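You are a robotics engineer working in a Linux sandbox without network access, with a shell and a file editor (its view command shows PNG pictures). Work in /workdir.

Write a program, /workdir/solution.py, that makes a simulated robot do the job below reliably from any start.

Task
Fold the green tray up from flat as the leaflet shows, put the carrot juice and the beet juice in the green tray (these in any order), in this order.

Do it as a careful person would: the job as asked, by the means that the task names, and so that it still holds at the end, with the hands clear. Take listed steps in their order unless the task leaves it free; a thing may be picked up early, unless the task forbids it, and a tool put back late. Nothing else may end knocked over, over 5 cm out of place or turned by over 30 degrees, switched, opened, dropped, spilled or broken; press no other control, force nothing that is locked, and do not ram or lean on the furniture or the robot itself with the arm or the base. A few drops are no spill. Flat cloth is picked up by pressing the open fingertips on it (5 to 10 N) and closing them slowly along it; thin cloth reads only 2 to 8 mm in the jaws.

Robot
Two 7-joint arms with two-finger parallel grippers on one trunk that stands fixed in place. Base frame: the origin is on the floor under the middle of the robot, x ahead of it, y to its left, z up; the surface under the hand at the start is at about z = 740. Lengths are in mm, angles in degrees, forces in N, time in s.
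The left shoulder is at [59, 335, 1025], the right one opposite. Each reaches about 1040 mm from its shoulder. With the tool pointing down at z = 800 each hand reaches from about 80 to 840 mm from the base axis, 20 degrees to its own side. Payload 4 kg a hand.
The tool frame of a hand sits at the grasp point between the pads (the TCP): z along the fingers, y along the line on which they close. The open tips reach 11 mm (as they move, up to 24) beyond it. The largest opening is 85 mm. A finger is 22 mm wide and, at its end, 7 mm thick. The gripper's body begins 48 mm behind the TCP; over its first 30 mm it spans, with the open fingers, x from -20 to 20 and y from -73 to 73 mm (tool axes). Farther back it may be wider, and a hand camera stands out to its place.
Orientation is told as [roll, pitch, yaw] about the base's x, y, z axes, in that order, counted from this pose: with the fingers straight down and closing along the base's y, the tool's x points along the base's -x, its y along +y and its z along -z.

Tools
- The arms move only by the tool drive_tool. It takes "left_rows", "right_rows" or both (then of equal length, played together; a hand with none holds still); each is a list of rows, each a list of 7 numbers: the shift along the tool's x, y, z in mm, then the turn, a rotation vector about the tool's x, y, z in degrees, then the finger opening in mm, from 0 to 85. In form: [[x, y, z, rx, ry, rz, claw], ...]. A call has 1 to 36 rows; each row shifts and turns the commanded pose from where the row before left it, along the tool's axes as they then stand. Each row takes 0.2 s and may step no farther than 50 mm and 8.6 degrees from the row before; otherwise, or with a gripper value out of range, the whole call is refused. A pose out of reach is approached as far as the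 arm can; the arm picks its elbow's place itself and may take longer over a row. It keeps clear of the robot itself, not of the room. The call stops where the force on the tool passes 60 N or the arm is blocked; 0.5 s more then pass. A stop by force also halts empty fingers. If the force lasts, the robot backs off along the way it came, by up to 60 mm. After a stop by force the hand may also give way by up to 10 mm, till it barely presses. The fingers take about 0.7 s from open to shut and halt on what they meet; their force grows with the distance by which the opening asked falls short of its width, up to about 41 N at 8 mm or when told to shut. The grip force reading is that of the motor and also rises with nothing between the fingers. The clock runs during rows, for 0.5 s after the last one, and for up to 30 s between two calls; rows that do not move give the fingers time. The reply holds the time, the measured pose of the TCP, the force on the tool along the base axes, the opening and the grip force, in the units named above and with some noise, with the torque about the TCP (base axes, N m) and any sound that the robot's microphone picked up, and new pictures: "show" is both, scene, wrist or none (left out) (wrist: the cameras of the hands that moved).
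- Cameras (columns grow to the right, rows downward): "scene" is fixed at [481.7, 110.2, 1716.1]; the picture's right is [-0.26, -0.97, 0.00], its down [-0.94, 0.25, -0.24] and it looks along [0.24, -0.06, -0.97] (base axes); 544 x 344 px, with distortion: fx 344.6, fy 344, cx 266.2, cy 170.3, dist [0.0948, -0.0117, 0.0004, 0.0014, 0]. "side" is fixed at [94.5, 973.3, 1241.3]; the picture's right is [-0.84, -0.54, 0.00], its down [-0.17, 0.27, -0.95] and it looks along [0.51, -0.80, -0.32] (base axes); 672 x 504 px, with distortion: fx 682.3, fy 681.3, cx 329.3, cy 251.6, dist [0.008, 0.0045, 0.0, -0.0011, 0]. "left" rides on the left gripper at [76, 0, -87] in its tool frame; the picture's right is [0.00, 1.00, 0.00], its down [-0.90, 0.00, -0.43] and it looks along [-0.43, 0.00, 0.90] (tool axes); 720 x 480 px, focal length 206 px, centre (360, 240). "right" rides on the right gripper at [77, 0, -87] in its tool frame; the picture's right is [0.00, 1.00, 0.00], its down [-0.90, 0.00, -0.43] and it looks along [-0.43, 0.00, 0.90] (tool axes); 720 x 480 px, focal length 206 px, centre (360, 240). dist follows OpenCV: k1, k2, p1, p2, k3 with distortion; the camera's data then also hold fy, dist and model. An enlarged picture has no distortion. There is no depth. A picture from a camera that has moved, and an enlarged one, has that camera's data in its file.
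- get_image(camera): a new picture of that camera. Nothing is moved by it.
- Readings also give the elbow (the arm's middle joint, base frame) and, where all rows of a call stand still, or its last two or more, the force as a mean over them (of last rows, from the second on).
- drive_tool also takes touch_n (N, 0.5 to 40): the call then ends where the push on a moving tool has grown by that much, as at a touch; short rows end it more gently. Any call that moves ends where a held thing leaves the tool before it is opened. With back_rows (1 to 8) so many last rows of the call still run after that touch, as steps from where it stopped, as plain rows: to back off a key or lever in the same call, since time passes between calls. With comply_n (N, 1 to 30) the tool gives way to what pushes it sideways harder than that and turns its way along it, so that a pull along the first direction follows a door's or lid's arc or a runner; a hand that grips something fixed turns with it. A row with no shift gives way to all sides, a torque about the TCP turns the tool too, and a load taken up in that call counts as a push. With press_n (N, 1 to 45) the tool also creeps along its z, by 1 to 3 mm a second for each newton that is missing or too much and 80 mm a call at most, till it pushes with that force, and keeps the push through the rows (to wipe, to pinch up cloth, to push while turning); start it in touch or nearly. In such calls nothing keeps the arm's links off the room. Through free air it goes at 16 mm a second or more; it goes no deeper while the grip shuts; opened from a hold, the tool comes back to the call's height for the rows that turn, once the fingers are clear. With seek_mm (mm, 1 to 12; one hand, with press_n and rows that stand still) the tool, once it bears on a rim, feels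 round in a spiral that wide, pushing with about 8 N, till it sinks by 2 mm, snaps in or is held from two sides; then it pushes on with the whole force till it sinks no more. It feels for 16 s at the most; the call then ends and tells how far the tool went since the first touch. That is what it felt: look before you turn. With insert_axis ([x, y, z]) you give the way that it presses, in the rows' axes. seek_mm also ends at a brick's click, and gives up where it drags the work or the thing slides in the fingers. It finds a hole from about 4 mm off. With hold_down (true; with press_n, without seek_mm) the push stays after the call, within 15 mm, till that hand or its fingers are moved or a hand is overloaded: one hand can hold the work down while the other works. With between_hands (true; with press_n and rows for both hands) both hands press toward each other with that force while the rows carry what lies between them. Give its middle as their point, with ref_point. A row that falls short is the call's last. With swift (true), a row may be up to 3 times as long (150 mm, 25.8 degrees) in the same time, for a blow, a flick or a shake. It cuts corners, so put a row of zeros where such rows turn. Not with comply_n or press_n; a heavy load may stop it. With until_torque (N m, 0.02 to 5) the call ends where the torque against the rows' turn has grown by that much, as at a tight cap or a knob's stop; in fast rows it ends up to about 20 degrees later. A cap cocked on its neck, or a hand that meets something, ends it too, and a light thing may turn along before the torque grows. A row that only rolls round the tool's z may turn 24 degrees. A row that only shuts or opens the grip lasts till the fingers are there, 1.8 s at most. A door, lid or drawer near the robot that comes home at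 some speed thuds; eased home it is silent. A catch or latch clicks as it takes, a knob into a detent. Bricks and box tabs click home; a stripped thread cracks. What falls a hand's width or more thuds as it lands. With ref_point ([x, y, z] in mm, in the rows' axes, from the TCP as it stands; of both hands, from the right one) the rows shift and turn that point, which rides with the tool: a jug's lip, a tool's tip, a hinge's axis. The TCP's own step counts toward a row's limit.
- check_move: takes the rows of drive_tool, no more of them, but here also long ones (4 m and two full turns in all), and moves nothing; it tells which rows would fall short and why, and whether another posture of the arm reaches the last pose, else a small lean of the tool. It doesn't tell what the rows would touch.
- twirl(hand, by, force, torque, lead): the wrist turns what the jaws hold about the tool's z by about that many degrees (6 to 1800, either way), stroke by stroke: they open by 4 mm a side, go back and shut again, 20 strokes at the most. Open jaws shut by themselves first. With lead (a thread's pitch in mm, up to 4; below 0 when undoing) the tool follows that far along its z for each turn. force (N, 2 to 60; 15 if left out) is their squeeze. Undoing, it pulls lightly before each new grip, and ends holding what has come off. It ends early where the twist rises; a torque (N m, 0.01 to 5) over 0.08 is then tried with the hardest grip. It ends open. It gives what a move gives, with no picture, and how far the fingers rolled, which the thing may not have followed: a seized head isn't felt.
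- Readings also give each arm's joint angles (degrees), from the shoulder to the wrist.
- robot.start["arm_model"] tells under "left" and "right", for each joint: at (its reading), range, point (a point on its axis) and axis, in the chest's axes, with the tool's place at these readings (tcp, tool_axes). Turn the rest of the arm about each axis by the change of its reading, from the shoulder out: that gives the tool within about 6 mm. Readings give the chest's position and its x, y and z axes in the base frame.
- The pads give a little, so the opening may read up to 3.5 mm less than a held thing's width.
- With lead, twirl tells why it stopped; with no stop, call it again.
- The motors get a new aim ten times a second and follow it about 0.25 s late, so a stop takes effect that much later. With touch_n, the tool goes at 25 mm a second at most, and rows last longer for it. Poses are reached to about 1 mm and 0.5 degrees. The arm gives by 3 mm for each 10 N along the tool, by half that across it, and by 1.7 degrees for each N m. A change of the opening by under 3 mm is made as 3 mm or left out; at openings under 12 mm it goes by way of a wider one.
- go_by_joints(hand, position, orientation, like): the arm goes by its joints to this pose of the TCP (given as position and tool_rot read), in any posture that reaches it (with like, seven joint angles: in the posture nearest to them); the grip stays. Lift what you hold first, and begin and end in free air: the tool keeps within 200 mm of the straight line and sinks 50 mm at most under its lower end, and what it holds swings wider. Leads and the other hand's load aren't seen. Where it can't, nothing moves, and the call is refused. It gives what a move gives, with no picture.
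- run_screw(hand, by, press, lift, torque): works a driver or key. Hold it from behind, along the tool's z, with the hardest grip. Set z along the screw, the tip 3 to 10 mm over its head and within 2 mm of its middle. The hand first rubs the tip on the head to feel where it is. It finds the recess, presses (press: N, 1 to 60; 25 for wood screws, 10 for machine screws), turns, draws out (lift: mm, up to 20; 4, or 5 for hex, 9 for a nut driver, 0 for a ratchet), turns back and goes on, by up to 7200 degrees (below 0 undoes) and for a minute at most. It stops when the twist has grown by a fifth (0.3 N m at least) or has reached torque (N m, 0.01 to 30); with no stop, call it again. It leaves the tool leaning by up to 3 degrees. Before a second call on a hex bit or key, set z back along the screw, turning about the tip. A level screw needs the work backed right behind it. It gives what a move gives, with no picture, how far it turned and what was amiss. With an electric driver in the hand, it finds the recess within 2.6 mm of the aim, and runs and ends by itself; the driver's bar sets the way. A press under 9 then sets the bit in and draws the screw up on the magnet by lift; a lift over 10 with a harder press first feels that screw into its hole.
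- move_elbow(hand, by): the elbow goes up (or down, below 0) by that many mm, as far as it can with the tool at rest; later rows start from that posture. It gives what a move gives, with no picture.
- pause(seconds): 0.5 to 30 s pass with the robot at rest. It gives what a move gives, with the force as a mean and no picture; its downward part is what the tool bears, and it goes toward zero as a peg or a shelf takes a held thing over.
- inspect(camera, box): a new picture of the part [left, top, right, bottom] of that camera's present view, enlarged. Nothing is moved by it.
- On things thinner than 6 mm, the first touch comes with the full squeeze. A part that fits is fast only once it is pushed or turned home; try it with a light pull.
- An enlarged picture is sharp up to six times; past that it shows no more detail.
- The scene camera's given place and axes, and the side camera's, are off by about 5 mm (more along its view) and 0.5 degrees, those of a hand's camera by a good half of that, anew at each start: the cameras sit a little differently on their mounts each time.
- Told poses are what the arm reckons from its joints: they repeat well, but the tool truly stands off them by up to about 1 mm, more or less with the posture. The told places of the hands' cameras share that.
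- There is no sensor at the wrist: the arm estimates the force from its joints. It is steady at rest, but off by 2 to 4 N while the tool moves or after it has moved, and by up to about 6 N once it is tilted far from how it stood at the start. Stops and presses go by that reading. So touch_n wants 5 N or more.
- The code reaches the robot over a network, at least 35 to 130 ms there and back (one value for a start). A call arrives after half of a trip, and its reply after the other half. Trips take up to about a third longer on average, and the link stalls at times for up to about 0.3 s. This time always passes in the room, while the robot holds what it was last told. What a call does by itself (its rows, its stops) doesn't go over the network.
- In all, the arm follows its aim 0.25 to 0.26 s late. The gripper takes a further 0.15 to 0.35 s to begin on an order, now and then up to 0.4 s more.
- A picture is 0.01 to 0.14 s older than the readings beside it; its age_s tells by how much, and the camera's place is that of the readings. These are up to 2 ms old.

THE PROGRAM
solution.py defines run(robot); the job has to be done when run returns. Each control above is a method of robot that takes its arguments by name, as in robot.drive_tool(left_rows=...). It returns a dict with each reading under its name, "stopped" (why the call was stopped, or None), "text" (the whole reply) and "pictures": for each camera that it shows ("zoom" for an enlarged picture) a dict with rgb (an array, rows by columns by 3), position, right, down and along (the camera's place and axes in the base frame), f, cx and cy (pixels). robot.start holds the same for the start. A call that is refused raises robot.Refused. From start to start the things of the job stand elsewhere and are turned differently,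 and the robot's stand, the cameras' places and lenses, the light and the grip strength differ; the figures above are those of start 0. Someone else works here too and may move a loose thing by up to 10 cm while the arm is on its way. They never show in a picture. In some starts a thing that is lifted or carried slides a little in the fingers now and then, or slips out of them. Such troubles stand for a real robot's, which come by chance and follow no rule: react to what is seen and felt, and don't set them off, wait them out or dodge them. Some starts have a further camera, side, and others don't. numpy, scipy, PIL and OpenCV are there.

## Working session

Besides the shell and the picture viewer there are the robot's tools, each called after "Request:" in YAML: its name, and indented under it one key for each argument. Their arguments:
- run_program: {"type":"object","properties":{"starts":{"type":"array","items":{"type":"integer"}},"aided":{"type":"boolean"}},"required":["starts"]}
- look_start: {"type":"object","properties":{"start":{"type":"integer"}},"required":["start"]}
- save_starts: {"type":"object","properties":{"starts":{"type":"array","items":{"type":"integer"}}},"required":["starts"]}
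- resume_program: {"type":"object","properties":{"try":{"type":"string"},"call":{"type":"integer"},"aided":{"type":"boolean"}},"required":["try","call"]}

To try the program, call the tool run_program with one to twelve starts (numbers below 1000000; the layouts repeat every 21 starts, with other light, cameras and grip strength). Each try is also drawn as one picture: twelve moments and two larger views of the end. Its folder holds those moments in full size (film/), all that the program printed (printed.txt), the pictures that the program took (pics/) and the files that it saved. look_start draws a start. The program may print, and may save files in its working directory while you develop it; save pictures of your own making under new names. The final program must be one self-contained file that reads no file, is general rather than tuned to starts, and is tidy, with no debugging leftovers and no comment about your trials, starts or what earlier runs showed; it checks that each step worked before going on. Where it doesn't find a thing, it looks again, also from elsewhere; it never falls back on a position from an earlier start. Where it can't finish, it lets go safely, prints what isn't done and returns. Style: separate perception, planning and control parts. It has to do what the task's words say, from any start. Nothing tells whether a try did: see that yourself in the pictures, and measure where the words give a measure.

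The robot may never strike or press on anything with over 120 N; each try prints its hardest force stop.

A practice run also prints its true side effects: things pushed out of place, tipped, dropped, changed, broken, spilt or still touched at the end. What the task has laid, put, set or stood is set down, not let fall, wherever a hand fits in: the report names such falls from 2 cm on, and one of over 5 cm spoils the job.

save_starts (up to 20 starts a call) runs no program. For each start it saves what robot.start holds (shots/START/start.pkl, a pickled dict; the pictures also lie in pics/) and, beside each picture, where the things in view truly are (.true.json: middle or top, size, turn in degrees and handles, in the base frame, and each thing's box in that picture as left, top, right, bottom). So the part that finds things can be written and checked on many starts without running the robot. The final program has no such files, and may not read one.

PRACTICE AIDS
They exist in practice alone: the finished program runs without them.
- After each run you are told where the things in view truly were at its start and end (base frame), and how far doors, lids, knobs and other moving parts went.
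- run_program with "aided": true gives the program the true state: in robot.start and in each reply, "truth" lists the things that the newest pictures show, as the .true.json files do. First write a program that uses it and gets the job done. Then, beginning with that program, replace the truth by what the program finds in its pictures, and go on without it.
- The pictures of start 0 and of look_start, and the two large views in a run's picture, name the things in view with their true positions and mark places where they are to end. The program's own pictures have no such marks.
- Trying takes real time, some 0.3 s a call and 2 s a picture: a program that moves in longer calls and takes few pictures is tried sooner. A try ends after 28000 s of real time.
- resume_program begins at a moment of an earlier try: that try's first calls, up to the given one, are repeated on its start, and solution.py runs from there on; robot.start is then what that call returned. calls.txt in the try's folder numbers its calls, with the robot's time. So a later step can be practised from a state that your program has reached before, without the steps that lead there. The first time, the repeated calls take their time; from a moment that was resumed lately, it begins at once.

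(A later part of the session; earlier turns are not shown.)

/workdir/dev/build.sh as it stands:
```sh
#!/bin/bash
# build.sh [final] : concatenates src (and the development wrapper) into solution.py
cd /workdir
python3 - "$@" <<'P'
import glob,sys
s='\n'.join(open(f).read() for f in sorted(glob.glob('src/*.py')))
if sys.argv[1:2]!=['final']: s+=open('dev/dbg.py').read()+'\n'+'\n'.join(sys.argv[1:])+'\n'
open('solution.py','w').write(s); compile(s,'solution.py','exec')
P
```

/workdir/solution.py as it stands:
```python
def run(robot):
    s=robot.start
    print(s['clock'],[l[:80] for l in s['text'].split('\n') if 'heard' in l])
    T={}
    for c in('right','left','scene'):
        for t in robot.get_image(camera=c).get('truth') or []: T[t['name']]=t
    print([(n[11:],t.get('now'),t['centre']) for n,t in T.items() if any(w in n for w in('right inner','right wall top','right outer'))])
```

```bash
cd /workdir && dev/build.sh final && cmp solution.py dev/final_077.py && echo same && wc -l solution.py && ls && grep -n "class SeatEnd" -A90 src/30_steps.py
```

```text
same
1960 solution.py
dev
m.png
m_lay0.png
m_lay1.png
m_scene0.png
m_scene1.png
pics
runs
shots
solution.py
src
start0
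245:class SeatEnd(PinchStep):
246-    """Pinches a locked end once more, so that its tabs drop into their slots, and presses them home."""
247-
248-    tries, sound = 3, "click"
249-
250-    def __init__(self, end):
251-        super().__init__(end, "seat", LOCKED_END)
252-        self.result["seated", end] = True
253-        self.needs = [RollEnd(end)]
254-
255-    def done(self, tray):
256-        return tray.locked(self.end) and tray["seated", self.end]
257-
258-    def passable(self, tray):
259-        return tray.locked(self.end)
260-
261-    def strokes(self, stance, tray, attempt):
262-        at = partial(self.astride, stance)
263-        return [Stroke([at(76, 80, 24), at(76, 45, 24)], 18, 12),
264-                Stroke([at(76, 14, 24)], 16, 12),
265-                Stroke([at(88, height, 0) for height in (14, 14, 14, 14, 14, 12, 10)], 6, until=10),
266-                Stroke([at(77, 12, 21)] * 5 + [at(77, 70, 21)] + [at(88, 64, 0)] * 4, 25),
267-                Stroke([at(88, 49, 0)] * 2 + [at(88, 58, 0)], 3)]
268-
269-
270-def folding_steps():
271-    """The leaflet's order: long walls, ears, then the ends."""
272-    steps = [RaiseWall(side) for side in (-1, 1)] + [TurnEar(end, side) for end in (1, -1) for side in (-1, 1)]
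273-    for end in (-1, 1):
274-        roll = RollEnd(end)
275-        steps += [*roll.needs, roll, SeatEnd(end)]
276-    return steps
```

Request:
run_program:
  starts: [80012,80013,80014,80015,80016,80017,80018,80019,80020,80021,80022,80023]

```text
start 80012: the program ran to its end; ended at 709 s after 374 calls; force stops 0; side effects: none; picture: runs/083_start80012/film.png
truly, at the start (base frame, mm): green tray middle [570.0, -16.0, 741.0], turned -35.0 degrees; carrot juice middle [671.0, 206.0, 806.0], turned -88.0 degrees; green tray inside top [573.0, -13.0, 742.0], turned -35.0 degrees; beet juice middle [849.0, -43.0, 806.0], turned -91.0 degrees; green tray front wall middle [524.0, -84.0, 741.0], turned to -0.0 degrees (shut 90.0, open 0.0); green tray right front ear middle [617.0, -147.0, 741.0], turned to -0.0 degrees (shut 90.0, open 0.0); green tray left front ear middle [432.0, -18.0, 741.0], turned to -0.0 degrees (shut 90.0, open 0.0); green tray right outer wall middle [666.0, -83.0, 741.0], turned to 0.0 degrees (shut 90.0, open 0.0); green tray right wall top middle [690.0, -99.0, 741.0], turned to -0.0 degrees (shut 90.0, open 0.0); green tray right inner wall middle [713.0, -115.0, 741.0], turned to -0.0 degrees (shut 90.0, open 0.0); green tray left outer wall middle [474.0, 50.0, 741.0], turned to 0.0 degrees (shut 90.0, open 0.0); juicing bowl middle [791.0, -240.0, 776.0], turned 45.0 degrees; green tray left wall top middle [451.0, 66.0, 741.0], turned to -0.0 degrees (shut 90.0, open 0.0); green tray right back ear middle [709.0, -14.0, 741.0], turned to 0.0 degrees (shut 90.0, open 0.0); green tray back wall middle [617.0, 51.0, 741.0], turned to -0.0 degrees (shut 90.0, open 0.0); green tray left inner wall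 middle [428.0, 82.0, 741.0], turned to -0.0 degrees (shut 90.0, open 0.0)
truly, at the end (base frame, mm): green tray middle [547.0, 5.0, 741.0], turned -33.0 degrees; carrot juice middle [586.0, -22.0, 808.0], turned -89.0 degrees; green tray inside top [549.0, 8.0, 742.0], turned -33.0 degrees; beet juice middle [508.0, 32.0, 808.0], turned -91.0 degrees; green tray left wall top middle [472.0, 53.0, 793.0], turned to 88.2 degrees (shut 90.0, open 0.0); green tray left back ear middle [490.0, 79.0, 766.0], turned to 89.5 degrees (shut 90.0, open 0.0); green tray left outer wall middle [470.0, 54.0, 767.0], turned to 89.5 degrees (shut 90.0, open 0.0); green tray left inner wall middle [475.0, 51.0, 768.0], turned to 91.0 degrees (shut 90.0, open 0.0); green tray front wall middle [517.0, -42.0, 767.0], turned to 90.6 degrees (shut 90.0, open 0.0); green tray left front ear middle [455.0, 26.0, 765.0], turned to 89.5 degrees (shut 90.0, open 0.0); green tray back wall middle [577.0, 52.0, 767.0], turned to 89.4 degrees (shut 90.0, open 0.0); green tray right front ear middle [604.0, -70.0, 765.0], turned to 89.5 degrees (shut 90.0, open 0.0); green tray right wall top middle [621.0, -44.0, 793.0], turned to 88.4 degrees (shut 90.0, open 0.0); green tray right inner wall middle [619.0, -42.0, 768.0], turned to 90.8 degrees (shut 90.0, open 0.0); green tray right outer wall middle [623.0, -45.0, 767.0], turned to 89.5 degrees (shut 90.0, open 0.0)
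truly, parts that move: green tray front wall turns from 90 (shut) to 0 (open) degrees: -0 at the start, -0 to 165.4 on the way, 90.6 at the end; green tray right front ear turns from 90 (shut) to 0 (open) degrees: -0 at the start, -77.5 to 172 on the way, 89.5 at the end; green tray left front ear turns from 90 (shut) to 0 (open) degrees: -0 at the start, -77.5 to 161.5 on the way, 89.5 at the end; green tray right outer wall turns from 90 (shut) to 0 (open) degrees: 0 at the start, 0 to 90.5 on the way, 89.5 at the end; green tray right wall top turns from 90 (shut) to 0 (open) degrees: -0 at the start, -0 to 102.9 on the way, 88.4 at the end; green tray right inner wall turns from 90 (shut) to 0 (open) degrees: -0 at the start, -0 to 107.8 on the way, 90.8 at the end; green tray left outer wall turns from 90 (shut) to 0 (open) degrees: 0 at the start, 0 to 90.5 on the way, 89.5 at the end; green tray left wall top turns from 90 (shut) to 0 (open) degrees: -0 at the start, -0 to 103.8 on the way, 88.2 at the end
The tray is folded and holds both juices.

start 80013: the program ran to its end; ended at 647 s after 368 calls; force stops 0; side effects: none; picture: runs/083_start80013/film.png
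truly, at the start (base frame, mm): green tray middle [623.0, 99.0, 741.0], turned 95.0 degrees; carrot juice middle [794.0, 194.0, 806.0], turned -31.0 degrees; green tray inside top [619.0, 99.0, 742.0], turned 95.0 degrees; beet juice middle [860.0, 27.0, 806.0], turned 107.0 degrees; green tray right inner wall middle [608.0, 272.0, 741.0], turned to -0.0 degrees (shut 90.0, open 0.0); juicing bowl middle [640.0, -229.0, 776.0], turned 0.0 degrees; green tray right wall top middle [611.0, 244.0, 741.0], turned to -0.0 degrees (shut 90.0, open 0.0); wiper cage middle [575.0, -363.0, 765.0], turned -90.0 degrees; green tray right outer wall middle [613.0, 216.0, 741.0], turned to 0.0 degrees (shut 90.0, open 0.0); green tray right back ear middle [533.0, 205.0, 741.0], turned to -0.0 degrees (shut 90.0, open 0.0); green tray left inner wall middle [637.0, -73.0, 741.0], turned to -0.0 degrees (shut 90.0, open 0.0); green tray left back ear middle [552.0, -20.0, 741.0], turned to 0.0 degrees (shut 90.0, open 0.0); green tray left wall top middle [635.0, -46.0, 741.0], turned to -0.0 degrees (shut 90.0, open 0.0); green tray right front ear middle [694.0, 218.0, 741.0], turned to -0.0 degrees (shut 90.0, open 0.0); green tray left outer wall middle [633.0, -17.0, 741.0], turned to 0.0 degrees (shut 90.0, open 0.0); cone strainer middle [706.0, -362.0, 768.0], turned -90.0 degrees
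truly, at the end (base frame, mm): green tray middle [553.0, 123.0, 741.0], turned 88.0 degrees; carrot juice middle [553.0, 170.0, 808.0], turned -32.0 degrees; green tray inside top [549.0, 123.0, 742.0], turned 88.0 degrees; beet juice middle [553.0, 76.0, 808.0], turned 111.0 degrees; green tray right wall top middle [555.0, 211.0, 793.0], turned to 89.0 degrees (shut 90.0, open 0.0); green tray right back ear middle [523.0, 212.0, 766.0], turned to 89.5 degrees (shut 90.0, open 0.0); wiper cage middle [575.0, -363.0, 765.0], turned -90.0 degrees; green tray right outer wall middle [555.0, 214.0, 767.0], turned to 89.5 degrees (shut 90.0, open 0.0); green tray right inner wall middle [555.0, 209.0, 767.0], turned to 90.2 degrees (shut 90.0, open 0.0); green tray right front ear middle [587.0, 210.0, 766.0], turned to 89.5 degrees (shut 90.0, open 0.0); green tray back wall middle [496.0, 124.0, 767.0], turned to 89.4 degrees (shut 90.0, open 0.0); juicing bowl middle [640.0, -229.0, 776.0], turned 0.0 degrees; green tray front wall middle [609.0, 121.0, 767.0], turned to 89.4 degrees (shut 90.0, open 0.0); cone strainer middle [706.0, -362.0, 768.0], turned -90.0 degrees; green tray left wall top middle [550.0, 34.0, 793.0], turned to 88.6 degrees (shut 90.0, open 0.0); green tray left back ear middle [518.0, 35.0, 766.0], turned to 89.5 degrees (shut 90.0, open 0.0)
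truly, parts that move: green tray right inner wall turns from 90 (shut) to 0 (open) degrees: -0 at the start, -0 to 105.5 on the way, 90.2 at the end; green tray right wall top turns from 90 (shut) to 0 (open) degrees: -0 at the start, -0 to 102.6 on the way, 89 at the end; green tray right outer wall turns from 90 (shut) to 0 (open) degrees: 0 at the start, 0 to 90.5 on the way, 89.5 at the end; green tray right back ear turns from 90 (shut) to 0 (open) degrees: -0 at the start, -75.5 to 159.5 on the way, 89.5 at the end; green tray left inner wall turns from 90 (shut) to 0 (open) degrees: -0 at the start, -0 to 106.7 on the way, 90.6 at the end; green tray left back ear turns from 90 (shut) to 0 (open) degrees: 0 at the start, -75.5 to 170.3 on the way, 89.5 at the end; green tray left wall top turns from 90 (shut) to 0 (open) degrees: -0 at the start, -0 to 104.2 on the way, 88.6 at the end; green tray right front ear turns from 90 (shut) to 0 (open) degrees: -0 at the start, -75 to 161.7 on the way, 89.5 at the end
The tray is folded and holds both juices.

start 80014: the program ran to its end; ended at 678 s after 357 calls; force stops 0; side effects: none; picture: runs/083_start80014/film.png
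truly, at the start (base frame, mm): green tray middle [451.0, -17.0, 741.0], turned -35.0 degrees; carrot juice middle [553.0, 92.0, 806.0], turned -153.0 degrees; green tray inside top [454.0, -14.0, 742.0], turned -35.0 degrees; beet juice middle [662.0, -4.0, 806.0], turned -166.0 degrees; green tray left back ear middle [406.0, 113.0, 741.0], turned to 0.0 degrees (shut 90.0, open 0.0); green tray right front ear middle [497.0, -148.0, 741.0], turned to -0.0 degrees (shut 90.0, open 0.0); green tray right wall top middle [570.0, -101.0, 741.0], turned to -0.0 degrees (shut 90.0, open 0.0); green tray right outer wall middle [547.0, -85.0, 741.0], turned to 0.0 degrees (shut 90.0, open 0.0); green tray right inner wall middle [593.0, -117.0, 741.0], turned to -0.0 degrees (shut 90.0, open 0.0); green tray back wall middle [499.0, 50.0, 741.0], turned to -0.0 degrees (shut 90.0, open 0.0); green tray front wall middle [404.0, -84.0, 741.0], turned to -0.0 degrees (shut 90.0, open 0.0); green tray right back ear middle [590.0, -17.0, 741.0], turned to 0.0 degrees (shut 90.0, open 0.0); green tray left outer wall middle [356.0, 50.0, 741.0], turned to 0.0 degrees (shut 90.0, open 0.0); green tray left wall top middle [333.0, 66.0, 741.0], turned to -0.0 degrees (shut 90.0, open 0.0); green tray left inner wall middle [310.0, 83.0, 741.0], turned to -0.0 degrees (shut 90.0, open 0.0); card tray leaflet middle [786.0, 167.0, 873.0], turned -51.0 degrees
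truly, at the end (base frame, mm): green tray middle [418.0, -114.0, 741.0], turned -51.0 degrees; carrot juice middle [389.0, -76.0, 808.0], turned -153.0 degrees; green tray inside top [421.0, -112.0, 742.0], turned -51.0 degrees; beet juice middle [450.0, -149.0, 808.0], turned -161.0 degrees; green tray right wall top middle [473.0, -184.0, 793.0], turned to 88.8 degrees (shut 90.0, open 0.0); green tray right front ear middle [448.0, -203.0, 766.0], turned to 89.5 degrees (shut 90.0, open 0.0); green tray right outer wall middle [475.0, -185.0, 767.0], turned to 89.5 degrees (shut 90.0, open 0.0); green tray right inner wall middle [472.0, -181.0, 767.0], turned to 90.4 degrees (shut 90.0, open 0.0); green tray front wall middle [374.0, -149.0, 767.0], turned to 89.4 degrees (shut 90.0, open 0.0); green tray right back ear middle [498.0, -164.0, 766.0], turned to 89.5 degrees (shut 90.0, open 0.0); green tray back wall middle [462.0, -79.0, 767.0], turned to 89.4 degrees (shut 90.0, open 0.0); green tray left wall top middle [363.0, -45.0, 793.0], turned to 88.4 degrees (shut 90.0, open 0.0); green tray left front ear middle [338.0, -65.0, 766.0], turned to 89.5 degrees (shut 90.0, open 0.0); green tray left inner wall middle [364.0, -47.0, 768.0], turned to 90.8 degrees (shut 90.0, open 0.0); green tray left outer wall middle [361.0, -43.0, 767.0], turned to 89.5 degrees (shut 90.0, open 0.0); green tray left back ear middle [388.0, -25.0, 766.0], turned to 89.5 degrees (shut 90.0, open 0.0)
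truly, parts that move: green tray left back ear turns from 90 (shut) to 0 (open) degrees: 0 at the start, -76 to 160.2 on the way, 89.5 at the end; green tray right front ear turns from 90 (shut) to 0 (open) degrees: -0 at the start, -76.2 to 170.4 on the way, 89.5 at the end; green tray right wall top turns from 90 (shut) to 0 (open) degrees: -0 at the start, -0 to 104.3 on the way, 88.8 at the end; green tray right outer wall turns from 90 (shut) to 0 (open) degrees: 0 at the start, 0 to 90.5 on the way, 89.5 at the end; green tray right inner wall turns from 90 (shut) to 0 (open) degrees: -0 at the start, -0 to 108.5 on the way, 90.4 at the end; green tray back wall turns from 90 (shut) to 0 (open) degrees: -0 at the start, -0 to 164.8 on the way, 89.4 at the end; green tray front wall turns from 90 (shut) to 0 (open) degrees: -0 at the start, -0 to 164.7 on the way, 89.4 at the end; green tray right back ear turns from 90 (shut) to 0 (open) degrees: 0 at the start, -76 to 164.6 on the way, 89.5 at the end
The tray is folded and holds both juices.

start 80015: the program ran to its end; ended at 724 s after 386 calls; force stops 0; side effects: none; picture: runs/083_start80015/film.png
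truly, at the start (base frame, mm): green tray middle [636.0, 166.0, 741.0], turned -122.0 degrees; carrot juice middle [855.0, 172.0, 806.0], turned 116.0 degrees; green tray inside top [640.0, 164.0, 742.0], turned -122.0 degrees; beet juice middle [808.0, 44.0, 806.0], turned -64.0 degrees; green tray front wall middle [567.0, 209.0, 741.0], turned to -0.0 degrees (shut 90.0, open 0.0); green tray left front ear middle [628.0, 304.0, 741.0], turned to -0.0 degrees (shut 90.0, open 0.0); green tray right inner wall middle [545.0, 19.0, 741.0], turned to -0.0 degrees (shut 90.0, open 0.0); green tray right wall top middle [560.0, 42.0, 741.0], turned to -0.0 degrees (shut 90.0, open 0.0); green tray right outer wall middle [575.0, 66.0, 741.0], turned to 0.0 degrees (shut 90.0, open 0.0); green tray right front ear middle [509.0, 112.0, 741.0], turned to -0.0 degrees (shut 90.0, open 0.0); green tray left outer wall middle [698.0, 265.0, 741.0], turned to 0.0 degrees (shut 90.0, open 0.0); green tray right back ear middle [645.0, 27.0, 741.0], turned to 0.0 degrees (shut 90.0, open 0.0); juicing bowl middle [640.0, -229.0, 776.0], turned 0.0 degrees; green tray left wall top middle [713.0, 289.0, 741.0], turned to -0.0 degrees (shut 90.0, open 0.0); green tray left inner wall middle [728.0, 313.0, 741.0], turned to -0.0 degrees (shut 90.0, open 0.0); wiper cage middle [575.0, -363.0, 765.0], turned -90.0 degrees
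truly, at the end (base frame, mm): green tray middle [556.0, 64.0, 741.0], turned -106.0 degrees; carrot juice middle [544.0, 20.0, 808.0], turned 116.0 degrees; green tray inside top [560.0, 63.0, 742.0], turned -106.0 degrees; beet juice middle [568.0, 108.0, 808.0], turned -64.0 degrees; wiper cage middle [575.0, -363.0, 765.0], turned -90.0 degrees; green tray left wall top middle [580.0, 150.0, 793.0], turned to 88.4 degrees (shut 90.0, open 0.0); green tray left front ear middle [549.0, 158.0, 766.0], turned to 89.5 degrees (shut 90.0, open 0.0); green tray left outer wall middle [581.0, 152.0, 767.0], turned to 89.5 degrees (shut 90.0, open 0.0); green tray left inner wall middle [579.0, 147.0, 768.0], turned to 90.8 degrees (shut 90.0, open 0.0); green tray front wall middle [502.0, 79.0, 767.0], turned to 89.4 degrees (shut 90.0, open 0.0); juicing bowl middle [640.0, -229.0, 776.0], turned 0.0 degrees; green tray left back ear middle [610.0, 141.0, 765.0], turned to 89.5 degrees (shut 90.0, open 0.0); cone strainer middle [706.0, -362.0, 768.0], turned -90.0 degrees; green tray right wall top middle [533.0, -21.0, 793.0], turned to 88.5 degrees (shut 90.0, open 0.0); motor base middle [615.0, -602.0, 822.0], turned -90.0 degrees; green tray right outer wall middle [532.0, -23.0, 767.0], turned to 89.5 degrees (shut 90.0, open 0.0)
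truly, parts that move: green tray front wall turns from 90 (shut) to 0 (open) degrees: -0 at the start, -0 to 164.8 on the way, 89.4 at the end; green tray left front ear turns from 90 (shut) to 0 (open) degrees: -0 at the start, -76.5 to 161.7 on the way, 89.5 at the end; green tray right inner wall turns from 90 (shut) to 0 (open) degrees: -0 at the start, -0 to 106.2 on the way, 90.7 at the end; green tray right wall top turns from 90 (shut) to 0 (open) degrees: -0 at the start, -0 to 104.4 on the way, 88.5 at the end; green tray right outer wall turns from 90 (shut) to 0 (open) degrees: 0 at the start, 0 to 90.5 on the way, 89.5 at the end; green tray right front ear turns from 90 (shut) to 0 (open) degrees: -0 at the start, -76.5 to 167.4 on the way, 89.5 at the end; green tray left outer wall turns from 90 (shut) to 0 (open) degrees: 0 at the start, 0 to 90.5 on the way, 89.5 at the end; green tray right back ear turns from 90 (shut) to 0 (open) degrees: 0 at the start, -74.6 to 172 on the way, 89.5 at the end
The tray is folded and holds both juices.

start 80016: the program ran to its end; ended at 642 s after 364 calls; force stops 0; side effects: none; picture: runs/083_start80016/film.png
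truly, at the start (base frame, mm): green tray middle [649.0, 159.0, 741.0], turned -111.0 degrees; carrot juice middle [865.0, 149.0, 806.0], turned -55.0 degrees; green tray inside top [652.0, 157.0, 742.0], turned -111.0 degrees; beet juice middle [875.0, 15.0, 806.0], turned 28.0 degrees; green tray right inner wall middle [588.0, -3.0, 741.0], turned to -0.0 degrees (shut 90.0, open 0.0); juicing bowl middle [640.0, -229.0, 776.0], turned 0.0 degrees; green tray left front ear middle [613.0, 293.0, 741.0], turned to -0.0 degrees (shut 90.0, open 0.0); green tray right wall top middle [597.0, 23.0, 741.0], turned to -0.0 degrees (shut 90.0, open 0.0); green tray front wall middle [572.0, 188.0, 741.0], turned to -0.0 degrees (shut 90.0, open 0.0); green tray right outer wall middle [607.0, 49.0, 741.0], turned to 0.0 degrees (shut 90.0, open 0.0); green tray right front ear middle [534.0, 82.0, 741.0], turned to -0.0 degrees (shut 90.0, open 0.0); green tray left outer wall middle [690.0, 268.0, 741.0], turned to 0.0 degrees (shut 90.0, open 0.0); green tray left wall top middle [700.0, 295.0, 741.0], turned to -0.0 degrees (shut 90.0, open 0.0); green tray right back ear middle [684.0, 25.0, 741.0], turned to 0.0 degrees (shut 90.0, open 0.0); green tray left inner wall middle [710.0, 321.0, 741.0], turned to -0.0 degrees (shut 90.0, open 0.0); wiper cage middle [575.0, -363.0, 765.0], turned -90.0 degrees
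truly, at the end (base frame, mm): green tray middle [547.0, 125.0, 741.0], turned -86.0 degrees; carrot juice middle [542.0, 170.0, 808.0], turned -55.0 degrees; green tray inside top [550.0, 125.0, 742.0], turned -86.0 degrees; beet juice middle [550.0, 77.0, 808.0], turned 32.0 degrees; green tray left wall top middle [540.0, 214.0, 793.0], turned to 88.6 degrees (shut 90.0, open 0.0); green tray left front ear middle [508.0, 211.0, 766.0], turned to 89.5 degrees (shut 90.0, open 0.0); wiper cage middle [575.0, -363.0, 765.0], turned -90.0 degrees; green tray left outer wall middle [540.0, 216.0, 767.0], turned to 89.5 degrees (shut 90.0, open 0.0); green tray left inner wall middle [540.0, 211.0, 768.0], turned to 90.6 degrees (shut 90.0, open 0.0); green tray left back ear middle [572.0, 216.0, 766.0], turned to 89.5 degrees (shut 90.0, open 0.0); green tray front wall middle [490.0, 121.0, 767.0], turned to 89.4 degrees (shut 90.0, open 0.0); juicing bowl middle [640.0, -229.0, 776.0], turned 0.0 degrees; green tray back wall middle [603.0, 129.0, 767.0], turned to 89.4 degrees (shut 90.0, open 0.0); cone strainer middle [706.0, -362.0, 768.0], turned -90.0 degrees; green tray right wall top middle [553.0, 37.0, 793.0], turned to 88.7 degrees (shut 90.0, open 0.0); motor base middle [615.0, -602.0, 822.0], turned -90.0 degrees
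truly, parts that move: green tray right inner wall turns from 90 (shut) to 0 (open) degrees: -0 at the start, -0 to 106 on the way, 90.5 at the end; green tray left front ear turns from 90 (shut) to 0 (open) degrees: -0 at the start, -76 to 161.2 on the way, 89.5 at the end; green tray right wall top turns from 90 (shut) to 0 (open) degrees: -0 at the start, -0 to 104.3 on the way, 88.7 at the end; green tray front wall turns from 90 (shut) to 0 (open) degrees: -0 at the start, -0.1 to 164.8 on the way, 89.4 at the end; green tray right outer wall turns from 90 (shut) to 0 (open) degrees: 0 at the start, 0 to 90.5 on the way, 89.5 at the end; green tray right front ear turns from 90 (shut) to 0 (open) degrees: -0 at the start, -76 to 160.7 on the way, 89.5 at the end; green tray left outer wall turns from 90 (shut) to 0 (open) degrees: 0 at the start, 0 to 90.5 on the way, 89.5 at the end; green tray left wall top turns from 90 (shut) to 0 (open) degrees: -0 at the start, -0 to 103.5 on the way, 88.6 at the end
The tray is folded and holds both juices.

start 80017: the program ran to its end; ended at 628 s after 363 calls; force stops 0; side effects: none; picture: runs/083_start80017/film.png
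truly, at the start (base frame, mm): green tray middle [568.0, -113.0, 741.0], turned -81.0 degrees; carrot juice middle [543.0, 108.0, 806.0], turned 129.0 degrees; green tray inside top [572.0, -113.0, 742.0], turned -81.0 degrees; beet juice middle [678.0, 53.0, 806.0], turned -110.0 degrees; green tray right front ear middle [505.0, -237.0, 741.0], turned to 0.0 degrees (shut 90.0, open 0.0); green tray right outer wall middle [585.0, -229.0, 741.0], turned to 0.0 degrees (shut 90.0, open 0.0); green tray front wall middle [487.0, -125.0, 741.0], turned to -0.0 degrees (shut 90.0, open 0.0); green tray right wall top middle [590.0, -257.0, 741.0], turned to -0.0 degrees (shut 90.0, open 0.0); green tray right inner wall middle [594.0, -285.0, 741.0], turned to -0.0 degrees (shut 90.0, open 0.0); green tray right back ear middle [664.0, -213.0, 741.0], turned to -0.0 degrees (shut 90.0, open 0.0); green tray back wall middle [649.0, -101.0, 741.0], turned to -0.0 degrees (shut 90.0, open 0.0); green tray left front ear middle [472.0, -14.0, 741.0], turned to -0.0 degrees (shut 90.0, open 0.0); green tray left outer wall middle [551.0, 2.0, 741.0], turned to 0.0 degrees (shut 90.0, open 0.0); juicing bowl middle [721.0, -311.0, 776.0], turned 45.0 degrees; green tray left inner wall middle [542.0, 58.0, 741.0], turned to -0.0 degrees (shut 90.0, open 0.0); green tray left wall top middle [546.0, 30.0, 741.0], turned to -0.0 degrees (shut 90.0, open 0.0)
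truly, at the end (base frame, mm): green tray middle [493.0, -127.0, 741.0], turned -74.0 degrees; carrot juice middle [479.0, -81.0, 808.0], turned 129.0 degrees; green tray inside top [497.0, -126.0, 742.0], turned -74.0 degrees; beet juice middle [505.0, -171.0, 808.0], turned -105.0 degrees; green tray right wall top middle [518.0, -212.0, 793.0], turned to 89.0 degrees (shut 90.0, open 0.0); green tray right front ear middle [487.0, -221.0, 766.0], turned to 89.5 degrees (shut 90.0, open 0.0); green tray right outer wall middle [518.0, -214.0, 767.0], turned to 89.5 degrees (shut 90.0, open 0.0); green tray right inner wall middle [517.0, -209.0, 767.0], turned to 90.2 degrees (shut 90.0, open 0.0); green tray right back ear middle [548.0, -203.0, 766.0], turned to 89.5 degrees (shut 90.0, open 0.0); green tray front wall middle [439.0, -142.0, 767.0], turned to 89.4 degrees (shut 90.0, open 0.0); green tray back wall middle [547.0, -111.0, 767.0], turned to 89.4 degrees (shut 90.0, open 0.0); green tray left wall top middle [468.0, -41.0, 793.0], turned to 88.5 degrees (shut 90.0, open 0.0); green tray left front ear middle [438.0, -50.0, 766.0], turned to 89.5 degrees (shut 90.0, open 0.0); green tray left inner wall middle [469.0, -44.0, 768.0], turned to 90.7 degrees (shut 90.0, open 0.0); green tray left outer wall middle [468.0, -39.0, 767.0], turned to 89.5 degrees (shut 90.0, open 0.0); green tray left back ear middle [499.0, -33.0, 766.0], turned to 89.5 degrees (shut 90.0, open 0.0)
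truly, parts that move: green tray right front ear turns from 90 (shut) to 0 (open) degrees: 0 at the start, -75.9 to 171.6 on the way, 89.5 at the end; green tray right outer wall turns from 90 (shut) to 0 (open) degrees: 0 at the start, 0 to 90.5 on the way, 89.5 at the end; green tray front wall turns from 90 (shut) to 0 (open) degrees: -0 at the start, -0 to 164.7 on the way, 89.4 at the end; green tray right wall top turns from 90 (shut) to 0 (open) degrees: -0 at the start, -0 to 104.1 on the way, 89 at the end; green tray right inner wall turns from 90 (shut) to 0 (open) degrees: -0 at the start, -0 to 105.2 on the way, 90.2 at the end; green tray right back ear turns from 90 (shut) to 0 (open) degrees: -0 at the start, -75.8 to 170.4 on the way, 89.5 at the end; green tray back wall turns from 90 (shut) to 0 (open) degrees: -0 at the start, -0 to 164.7 on the way, 89.4 at the end; green tray left front ear turns from 90 (shut) to 0 (open) degrees: -0 at the start, -75.9 to 160.8 on the way, 89.5 at the end
The tray is folded and holds both juices.

start 80018: the program ran to its end; ended at 680 s after 397 calls; force stops 0; side effects: none; picture: runs/083_start80018/film.png
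truly, at the start (base frame, mm): green tray middle [658.0, 7.0, 741.0], turned -85.0 degrees; carrot juice middle [866.0, 142.0, 806.0], turned 97.0 degrees; green tray inside top [662.0, 7.0, 742.0], turned -85.0 degrees; beet juice middle [817.0, -51.0, 806.0], turned 156.0 degrees; green tray left front ear middle [568.0, 112.0, 741.0], turned to -0.0 degrees (shut 90.0, open 0.0); green tray left inner wall middle [643.0, 179.0, 741.0], turned to -0.0 degrees (shut 90.0, open 0.0); green tray left wall top middle [646.0, 151.0, 741.0], turned to -0.0 degrees (shut 90.0, open 0.0); green tray left outer wall middle [648.0, 123.0, 741.0], turned to 0.0 degrees (shut 90.0, open 0.0); green tray front wall middle [576.0, 0.0, 741.0], turned to -0.0 degrees (shut 90.0, open 0.0); green tray left back ear middle [729.0, 126.0, 741.0], turned to 0.0 degrees (shut 90.0, open 0.0); green tray right front ear middle [588.0, -113.0, 741.0], turned to -0.0 degrees (shut 90.0, open 0.0); green tray right outer wall middle [668.0, -110.0, 741.0], turned to 0.0 degrees (shut 90.0, open 0.0); juicing bowl middle [640.0, -279.0, 776.0], turned 0.0 degrees; green tray right wall top middle [671.0, -138.0, 741.0], turned to -0.0 degrees (shut 90.0, open 0.0); green tray back wall middle [740.0, 14.0, 741.0], turned to -0.0 degrees (shut 90.0, open 0.0); green tray right inner wall middle [673.0, -166.0, 741.0], turned to -0.0 degrees (shut 90.0, open 0.0)
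truly, at the end (base frame, mm): green tray middle [563.0, 96.0, 741.0], turned -96.0 degrees; carrot juice middle [568.0, 140.0, 808.0], turned 97.0 degrees; green tray inside top [567.0, 96.0, 742.0], turned -96.0 degrees; beet juice middle [560.0, 47.0, 808.0], turned 156.0 degrees; wiper cage middle [575.0, -413.0, 765.0], turned -90.0 degrees; green tray left wall top middle [572.0, 185.0, 793.0], turned to 88.9 degrees (shut 90.0, open 0.0); green tray left front ear middle [541.0, 188.0, 766.0], turned to 89.5 degrees (shut 90.0, open 0.0); green tray left outer wall middle [572.0, 187.0, 767.0], turned to 89.5 degrees (shut 90.0, open 0.0); green tray left inner wall middle [572.0, 182.0, 767.0], turned to 90.3 degrees (shut 90.0, open 0.0); green tray left back ear middle [604.0, 181.0, 766.0], turned to 89.5 degrees (shut 90.0, open 0.0); green tray front wall middle [507.0, 102.0, 767.0], turned to 89.4 degrees (shut 90.0, open 0.0); juicing bowl middle [640.0, -279.0, 776.0], turned 0.0 degrees; cone strainer middle [706.0, -412.0, 768.0], turned -90.0 degrees; green tray back wall middle [619.0, 91.0, 767.0], turned to 89.2 degrees (shut 90.0, open 0.0); green tray right wall top middle [554.0, 8.0, 793.0], turned to 88.4 degrees (shut 90.0, open 0.0); green tray right front ear middle [523.0, 11.0, 766.0], turned to 89.5 degrees (shut 90.0, open 0.0)
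truly, parts that move: green tray left front ear turns from 90 (shut) to 0 (open) degrees: -0 at the start, -75.6 to 160.1 on the way, 89.5 at the end; green tray left inner wall turns from 90 (shut) to 0 (open) degrees: -0 at the start, -0 to 106.4 on the way, 90.3 at the end; green tray left wall top turns from 90 (shut) to 0 (open) degrees: -0 at the start, -0 to 103.4 on the way, 88.9 at the end; green tray left outer wall turns from 90 (shut) to 0 (open) degrees: 0 at the start, 0 to 90.5 on the way, 89.5 at the end; green tray front wall turns from 90 (shut) to 0 (open) degrees: -0 at the start, -0 to 164.6 on the way, 89.4 at the end; green tray left back ear turns from 90 (shut) to 0 (open) degrees: 0 at the start, -74.8 to 163.7 on the way, 89.5 at the end; green tray right front ear turns from 90 (shut) to 0 (open) degrees: -0 at the start, -75.6 to 167.7 on the way, 89.5 at the end; green tray right outer wall turns from 90 (shut) to 0 (open) degrees: 0 at the start, 0 to 90 on the way, 89.5 at the end
The tray is folded and holds both juices.

start 80019: the program ran to its end; ended at 772 s after 442 calls; force stops 0; side effects: none; picture: runs/083_start80019/film.png
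truly, at the start (base frame, mm): green tray middle [646.0, 15.0, 741.0], turned -101.0 degrees; carrot juice middle [848.0, -140.0, 806.0], turned 119.0 degrees; green tray inside top [650.0, 14.0, 742.0], turned -101.0 degrees; beet juice middle [875.0, 93.0, 806.0], turned 85.0 degrees; green tray left front ear middle [590.0, 142.0, 741.0], turned to -0.0 degrees (shut 90.0, open 0.0); green tray right inner wall middle [612.0, -155.0, 741.0], turned to -0.0 degrees (shut 90.0, open 0.0); green tray right front ear middle [545.0, -79.0, 741.0], turned to -0.0 degrees (shut 90.0, open 0.0); green tray right wall top middle [617.0, -127.0, 741.0], turned to -0.0 degrees (shut 90.0, open 0.0); green tray right outer wall middle [623.0, -100.0, 741.0], turned to 0.0 degrees (shut 90.0, open 0.0); green tray front wall middle [566.0, 31.0, 741.0], turned to -0.0 degrees (shut 90.0, open 0.0); green tray left wall top middle [675.0, 158.0, 741.0], turned to -0.0 degrees (shut 90.0, open 0.0); green tray left outer wall middle [669.0, 130.0, 741.0], turned to 0.0 degrees (shut 90.0, open 0.0); green tray left inner wall middle [681.0, 185.0, 741.0], turned to -0.0 degrees (shut 90.0, open 0.0); juicing bowl middle [690.0, -279.0, 776.0], turned 0.0 degrees; green tray right back ear middle [703.0, -111.0, 741.0], turned to 0.0 degrees (shut 90.0, open 0.0); wiper cage middle [625.0, -413.0, 765.0], turned -90.0 degrees
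truly, at the end (base frame, mm): green tray middle [612.0, 37.0, 741.0], turned -96.0 degrees; carrot juice middle [607.0, -7.0, 808.0], turned 139.0 degrees; green tray inside top [616.0, 36.0, 742.0], turned -96.0 degrees; beet juice middle [616.0, 84.0, 808.0], turned 86.0 degrees; wiper cage middle [625.0, -413.0, 765.0], turned -90.0 degrees; green tray left front ear middle [590.0, 128.0, 766.0], turned to 89.5 degrees (shut 90.0, open 0.0); green tray left wall top middle [622.0, 125.0, 793.0], turned to 88.8 degrees (shut 90.0, open 0.0); green tray left outer wall middle [622.0, 127.0, 767.0], turned to 89.5 degrees (shut 90.0, open 0.0); green tray left inner wall middle [621.0, 122.0, 767.0], turned to 90.4 degrees (shut 90.0, open 0.0); juicing bowl middle [690.0, -279.0, 776.0], turned 0.0 degrees; green tray right wall top middle [602.0, -51.0, 793.0], turned to 88.4 degrees (shut 90.0, open 0.0); green tray left back ear middle [653.0, 122.0, 765.0], turned to 89.5 degrees (shut 90.0, open 0.0); green tray front wall middle [556.0, 43.0, 767.0], turned to 89.4 degrees (shut 90.0, open 0.0); green tray right front ear middle [571.0, -48.0, 766.0], turned to 89.5 degrees (shut 90.0, open 0.0); green tray right outer wall middle [602.0, -54.0, 767.0], turned to 89.5 degrees (shut 90.0, open 0.0); green tray right inner wall middle [603.0, -49.0, 768.0], turned to 90.8 degrees (shut 90.0, open 0.0)
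truly, parts that move: green tray left front ear turns from 90 (shut) to 0 (open) degrees: -0 at the start, -76.1 to 160.4 on the way, 89.5 at the end; green tray right inner wall turns from 90 (shut) to 0 (open) degrees: -0 at the start, -0 to 107 on the way, 90.8 at the end; green tray right front ear turns from 90 (shut) to 0 (open) degrees: -0 at the start, -76.1 to 172 on the way, 89.5 at the end; green tray right wall top turns from 90 (shut) to 0 (open) degrees: -0 at the start, -0 to 104.5 on the way, 88.4 at the end; green tray right outer wall turns from 90 (shut) to 0 (open) degrees: 0 at the start, 0 to 90.5 on the way, 89.5 at the end; green tray front wall turns from 90 (shut) to 0 (open) degrees: -0 at the start, -0 to 164.8 on the way, 89.4 at the end; green tray left wall top turns from 90 (shut) to 0 (open) degrees: -0 at the start, -0 to 102.7 on the way, 88.8 at the end; green tray left outer wall turns from 90 (shut) to 0 (open) degrees: 0 at the start, 0 to 90.4 on the way, 89.5 at the end
The tray is folded and holds both juices.

start 80020: the program ran to its end; ended at 880 s after 478 calls; force stops 0; side effects: none; picture: runs/083_start80020/film.png
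truly, at the start (base frame, mm): green tray middle [659.0, -50.0, 741.0], turned -62.0 degrees; carrot juice middle [886.0, 129.0, 806.0], turned -114.0 degrees; green tray inside top [662.0, -48.0, 742.0], turned -62.0 degrees; beet juice middle [891.0, -93.0, 806.0], turned -107.0 degrees; green tray left inner wall middle [577.0, 103.0, 741.0], turned to -0.0 degrees (shut 90.0, open 0.0); green tray left wall top middle [590.0, 78.0, 741.0], turned to -0.0 degrees (shut 90.0, open 0.0); green tray left outer wall middle [603.0, 53.0, 741.0], turned to 0.0 degrees (shut 90.0, open 0.0); green tray front wall middle [587.0, -89.0, 741.0], turned to -0.0 degrees (shut 90.0, open 0.0); green tray left front ear middle [535.0, 11.0, 741.0], turned to -0.0 degrees (shut 90.0, open 0.0); green tray left back ear middle [676.0, 88.0, 741.0], turned to 0.0 degrees (shut 90.0, open 0.0); green tray right front ear middle [642.0, -187.0, 741.0], turned to -0.0 degrees (shut 90.0, open 0.0); green tray right outer wall middle [714.0, -153.0, 741.0], turned to 0.0 degrees (shut 90.0, open 0.0); juicing bowl middle [690.0, -329.0, 776.0], turned 0.0 degrees; green tray right wall top middle [728.0, -178.0, 741.0], turned to -0.0 degrees (shut 90.0, open 0.0)
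truly, at the end (base frame, mm): green tray middle [602.0, 68.0, 741.0], turned -94.0 degrees; carrot juice middle [599.0, 21.0, 808.0], turned -113.0 degrees; green tray inside top [606.0, 68.0, 742.0], turned -94.0 degrees; beet juice middle [888.0, 20.0, 766.0], turned -60.0 degrees; green tray left wall top middle [608.0, 157.0, 793.0], turned to 88.7 degrees (shut 90.0, open 0.0); green tray left front ear middle [576.0, 159.0, 766.0], turned to 89.5 degrees (shut 90.0, open 0.0); wiper cage middle [625.0, -463.0, 765.0], turned -90.0 degrees; green tray left outer wall middle [608.0, 159.0, 767.0], turned to 89.5 degrees (shut 90.0, open 0.0); green tray left inner wall middle [607.0, 154.0, 768.0], turned to 90.5 degrees (shut 90.0, open 0.0); green tray left back ear middle [639.0, 155.0, 766.0], turned to 89.5 degrees (shut 90.0, open 0.0); green tray front wall middle [546.0, 72.0, 767.0], turned to 89.5 degrees (shut 90.0, open 0.0); juicing bowl middle [690.0, -329.0, 776.0], turned 0.0 degrees; green tray right wall top middle [596.0, -20.0, 793.0], turned to 89.6 degrees (shut 90.0, open 0.0); green tray right front ear middle [565.0, -18.0, 766.0], turned to 89.5 degrees (shut 90.0, open 0.0); green tray right outer wall middle [596.0, -23.0, 767.0], turned to 89.5 degrees (shut 90.0, open 0.0); green tray back wall middle [658.0, 65.0, 767.0], turned to 89.5 degrees (shut 90.0, open 0.0)
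truly, parts that move: green tray left inner wall turns from 90 (shut) to 0 (open) degrees: -0 at the start, -0.2 to 106.8 on the way, 90.5 at the end; green tray left wall top turns from 90 (shut) to 0 (open) degrees: -0 at the start, -0.4 to 102.9 on the way, 88.7 at the end; green tray left outer wall turns from 90 (shut) to 0 (open) degrees: 0 at the start, 0 to 90.4 on the way, 89.5 at the end; green tray front wall turns from 90 (shut) to 0 (open) degrees: -0 at the start, -0 to 164.3 on the way, 89.5 at the end; green tray left front ear turns from 90 (shut) to 0 (open) degrees: -0 at the start, -74.9 to 161.9 on the way, 89.5 at the end; green tray left back ear turns from 90 (shut) to 0 (open) degrees: 0 at the start, -74.3 to 161 on the way, 89.5 at the end; green tray right front ear turns from 90 (shut) to 0 (open) degrees: -0 at the start, -74.9 to 169.2 on the way, 89.5 at the end; green tray right outer wall turns from 90 (shut) to 0 (open) degrees: 0 at the start, 0 to 90.5 on the way, 89.5 at the end
Could not seat the right end yet: no click was heard.
Could not seat the right end yet: no click was heard.
Could not seat the right end yet: no click was heard.
Could not put the juice in the tray yet: stopped in row 7 (right hand): the held thing left the tool; the commanded pose is now the measured one.
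Stopped: the beet juice cannot be reached.
Not done: put the beet juice in the tray.

start 80021: the program ran to its end; ended at 787 s after 447 calls; force stops 0; side effects: none; picture: runs/083_start80021/film.png
truly, at the start (base frame, mm): green tray middle [672.0, 39.0, 741.0], turned -87.0 degrees; carrot juice middle [824.0, 71.0, 806.0], turned 3.0 degrees; green tray inside top [676.0, 39.0, 742.0], turned -87.0 degrees; beet juice middle [854.0, -51.0, 806.0], turned 92.0 degrees; green tray left front ear middle [586.0, 147.0, 741.0], turned to -0.0 degrees (shut 90.0, open 0.0); green tray right front ear middle [597.0, -78.0, 741.0], turned to -0.0 degrees (shut 90.0, open 0.0); juicing bowl middle [640.0, -329.0, 776.0], turned 0.0 degrees; green tray left inner wall middle [663.0, 212.0, 741.0], turned to -0.0 degrees (shut 90.0, open 0.0); green tray right inner wall middle [681.0, -134.0, 741.0], turned to -0.0 degrees (shut 90.0, open 0.0); green tray left wall top middle [664.0, 184.0, 741.0], turned to -0.0 degrees (shut 90.0, open 0.0); green tray right wall top middle [679.0, -106.0, 741.0], turned to -0.0 degrees (shut 90.0, open 0.0); green tray left outer wall middle [666.0, 156.0, 741.0], turned to 0.0 degrees (shut 90.0, open 0.0); green tray right outer wall middle [678.0, -78.0, 741.0], turned to 0.0 degrees (shut 90.0, open 0.0); green tray front wall middle [590.0, 35.0, 741.0], turned to -0.0 degrees (shut 90.0, open 0.0); wiper cage middle [575.0, -463.0, 765.0], turned -90.0 degrees; green tray right back ear middle [758.0, -70.0, 741.0], turned to 0.0 degrees (shut 90.0, open 0.0)
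truly, at the end (base frame, mm): green tray middle [553.0, 81.0, 741.0], turned -92.0 degrees; carrot juice middle [552.0, 36.0, 808.0], turned 3.0 degrees; green tray inside top [557.0, 81.0, 742.0], turned -92.0 degrees; beet juice middle [555.0, 128.0, 808.0], turned 56.0 degrees; green tray left wall top middle [556.0, 170.0, 793.0], turned to 89.7 degrees (shut 90.0, open 0.0); green tray left front ear middle [524.0, 171.0, 766.0], turned to 89.5 degrees (shut 90.0, open 0.0); wiper cage middle [575.0, -463.0, 765.0], turned -90.0 degrees; green tray left outer wall middle [556.0, 172.0, 767.0], turned to 89.5 degrees (shut 90.0, open 0.0); green tray left inner wall middle [556.0, 167.0, 767.0], turned to 90.4 degrees (shut 90.0, open 0.0); green tray left back ear middle [587.0, 168.0, 766.0], turned to 89.5 degrees (shut 90.0, open 0.0); juicing bowl middle [640.0, -329.0, 776.0], turned 0.0 degrees; green tray front wall middle [497.0, 83.0, 767.0], turned to 89.4 degrees (shut 90.0, open 0.0); green tray back wall middle [609.0, 79.0, 767.0], turned to 89.4 degrees (shut 90.0, open 0.0); cone strainer middle [706.0, -462.0, 768.0], turned -90.0 degrees; green tray right wall top middle [550.0, -8.0, 793.0], turned to 88.5 degrees (shut 90.0, open 0.0); green tray right front ear middle [518.0, -7.0, 766.0], turned to 89.5 degrees (shut 90.0, open 0.0)
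truly, parts that move: green tray left front ear turns from 90 (shut) to 0 (open) degrees: -0 at the start, -75.6 to 160.9 on the way, 89.5 at the end; green tray right front ear turns from 90 (shut) to 0 (open) degrees: -0 at the start, -75.6 to 166.6 on the way, 89.5 at the end; green tray left inner wall turns from 90 (shut) to 0 (open) degrees: -0 at the start, -0 to 105.3 on the way, 90.4 at the end; green tray right inner wall turns from 90 (shut) to 0 (open) degrees: -0 at the start, -0 to 105.2 on the way, 90.7 at the end; green tray left wall top turns from 90 (shut) to 0 (open) degrees: -0 at the start, -0 to 103.6 on the way, 89.7 at the end; green tray right wall top turns from 90 (shut) to 0 (open) degrees: -0 at the start, -0 to 102.8 on the way, 88.5 at the end; green tray left outer wall turns from 90 (shut) to 0 (open) degrees: 0 at the start, 0 to 90.5 on the way, 89.5 at the end; green tray right outer wall turns from 90 (shut) to 0 (open) degrees: 0 at the start, 0 to 90.3 on the way, 89.5 at the end
Could not seat the left end yet: no click was heard.
Could not seat the left end yet: no click was heard.
Could not seat the left end yet: no click was heard.
The tray is folded and holds both juices.

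start 80022: the program ran to its end; ended at 721 s after 386 calls; force stops 0; side effects: none; picture: runs/083_start80022/film.png
truly, at the start (base frame, mm): green tray middle [556.0, -124.0, 741.0], turned -26.0 degrees; carrot juice middle [541.0, 174.0, 806.0], turned -129.0 degrees; green tray inside top [558.0, -121.0, 742.0], turned -26.0 degrees; beet juice middle [676.0, -20.0, 806.0], turned -54.0 degrees; green tray front wall middle [520.0, -198.0, 741.0], turned to -0.0 degrees (shut 90.0, open 0.0); green tray left front ear middle [420.0, -146.0, 741.0], turned to -0.0 degrees (shut 90.0, open 0.0); green tray right front ear middle [622.0, -246.0, 741.0], turned to -0.0 degrees (shut 90.0, open 0.0); green tray left back ear middle [491.0, -2.0, 741.0], turned to 0.0 degrees (shut 90.0, open 0.0); green tray left outer wall middle [452.0, -72.0, 741.0], turned to 0.0 degrees (shut 90.0, open 0.0); green tray right outer wall middle [661.0, -176.0, 741.0], turned to 0.0 degrees (shut 90.0, open 0.0); green tray left wall top middle [426.0, -60.0, 741.0], turned to -0.0 degrees (shut 90.0, open 0.0); green tray right wall top middle [687.0, -189.0, 741.0], turned to -0.0 degrees (shut 90.0, open 0.0); green tray left inner wall middle [401.0, -47.0, 741.0], turned to -0.0 degrees (shut 90.0, open 0.0); card tray leaflet middle [805.0, 179.0, 873.0], turned -42.0 degrees; green tray back wall middle [593.0, -51.0, 741.0], turned to -0.0 degrees (shut 90.0, open 0.0); green tray right inner wall middle [712.0, -201.0, 741.0], turned to -0.0 degrees (shut 90.0, open 0.0)
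truly, at the end (base frame, mm): green tray middle [415.0, -126.0, 741.0], turned -49.0 degrees; carrot juice middle [445.0, -162.0, 808.0], turned -129.0 degrees; green tray inside top [418.0, -124.0, 742.0], turned -49.0 degrees; beet juice middle [384.0, -91.0, 808.0], turned -54.0 degrees; green tray right wall top middle [474.0, -193.0, 793.0], turned to 88.4 degrees (shut 90.0, open 0.0); green tray right front ear middle [450.0, -213.0, 765.0], turned to 89.5 degrees (shut 90.0, open 0.0); green tray right outer wall middle [475.0, -195.0, 767.0], turned to 89.5 degrees (shut 90.0, open 0.0); green tray right inner wall middle [472.0, -191.0, 768.0], turned to 90.8 degrees (shut 90.0, open 0.0); green tray front wall middle [373.0, -163.0, 767.0], turned to 90.6 degrees (shut 90.0, open 0.0); green tray right back ear middle [497.0, -172.0, 766.0], turned to 89.5 degrees (shut 90.0, open 0.0); green tray back wall middle [457.0, -89.0, 767.0], turned to 89.4 degrees (shut 90.0, open 0.0); green tray left wall top middle [356.0, -60.0, 793.0], turned to 88.4 degrees (shut 90.0, open 0.0); green tray left front ear middle [333.0, -81.0, 765.0], turned to 89.5 degrees (shut 90.0, open 0.0); green tray left inner wall middle [358.0, -62.0, 768.0], turned to 90.8 degrees (shut 90.0, open 0.0); green tray left outer wall middle [355.0, -58.0, 767.0], turned to 89.5 degrees (shut 90.0, open 0.0); green tray left back ear middle [380.0, -39.0, 766.0], turned to 89.5 degrees (shut 90.0, open 0.0)
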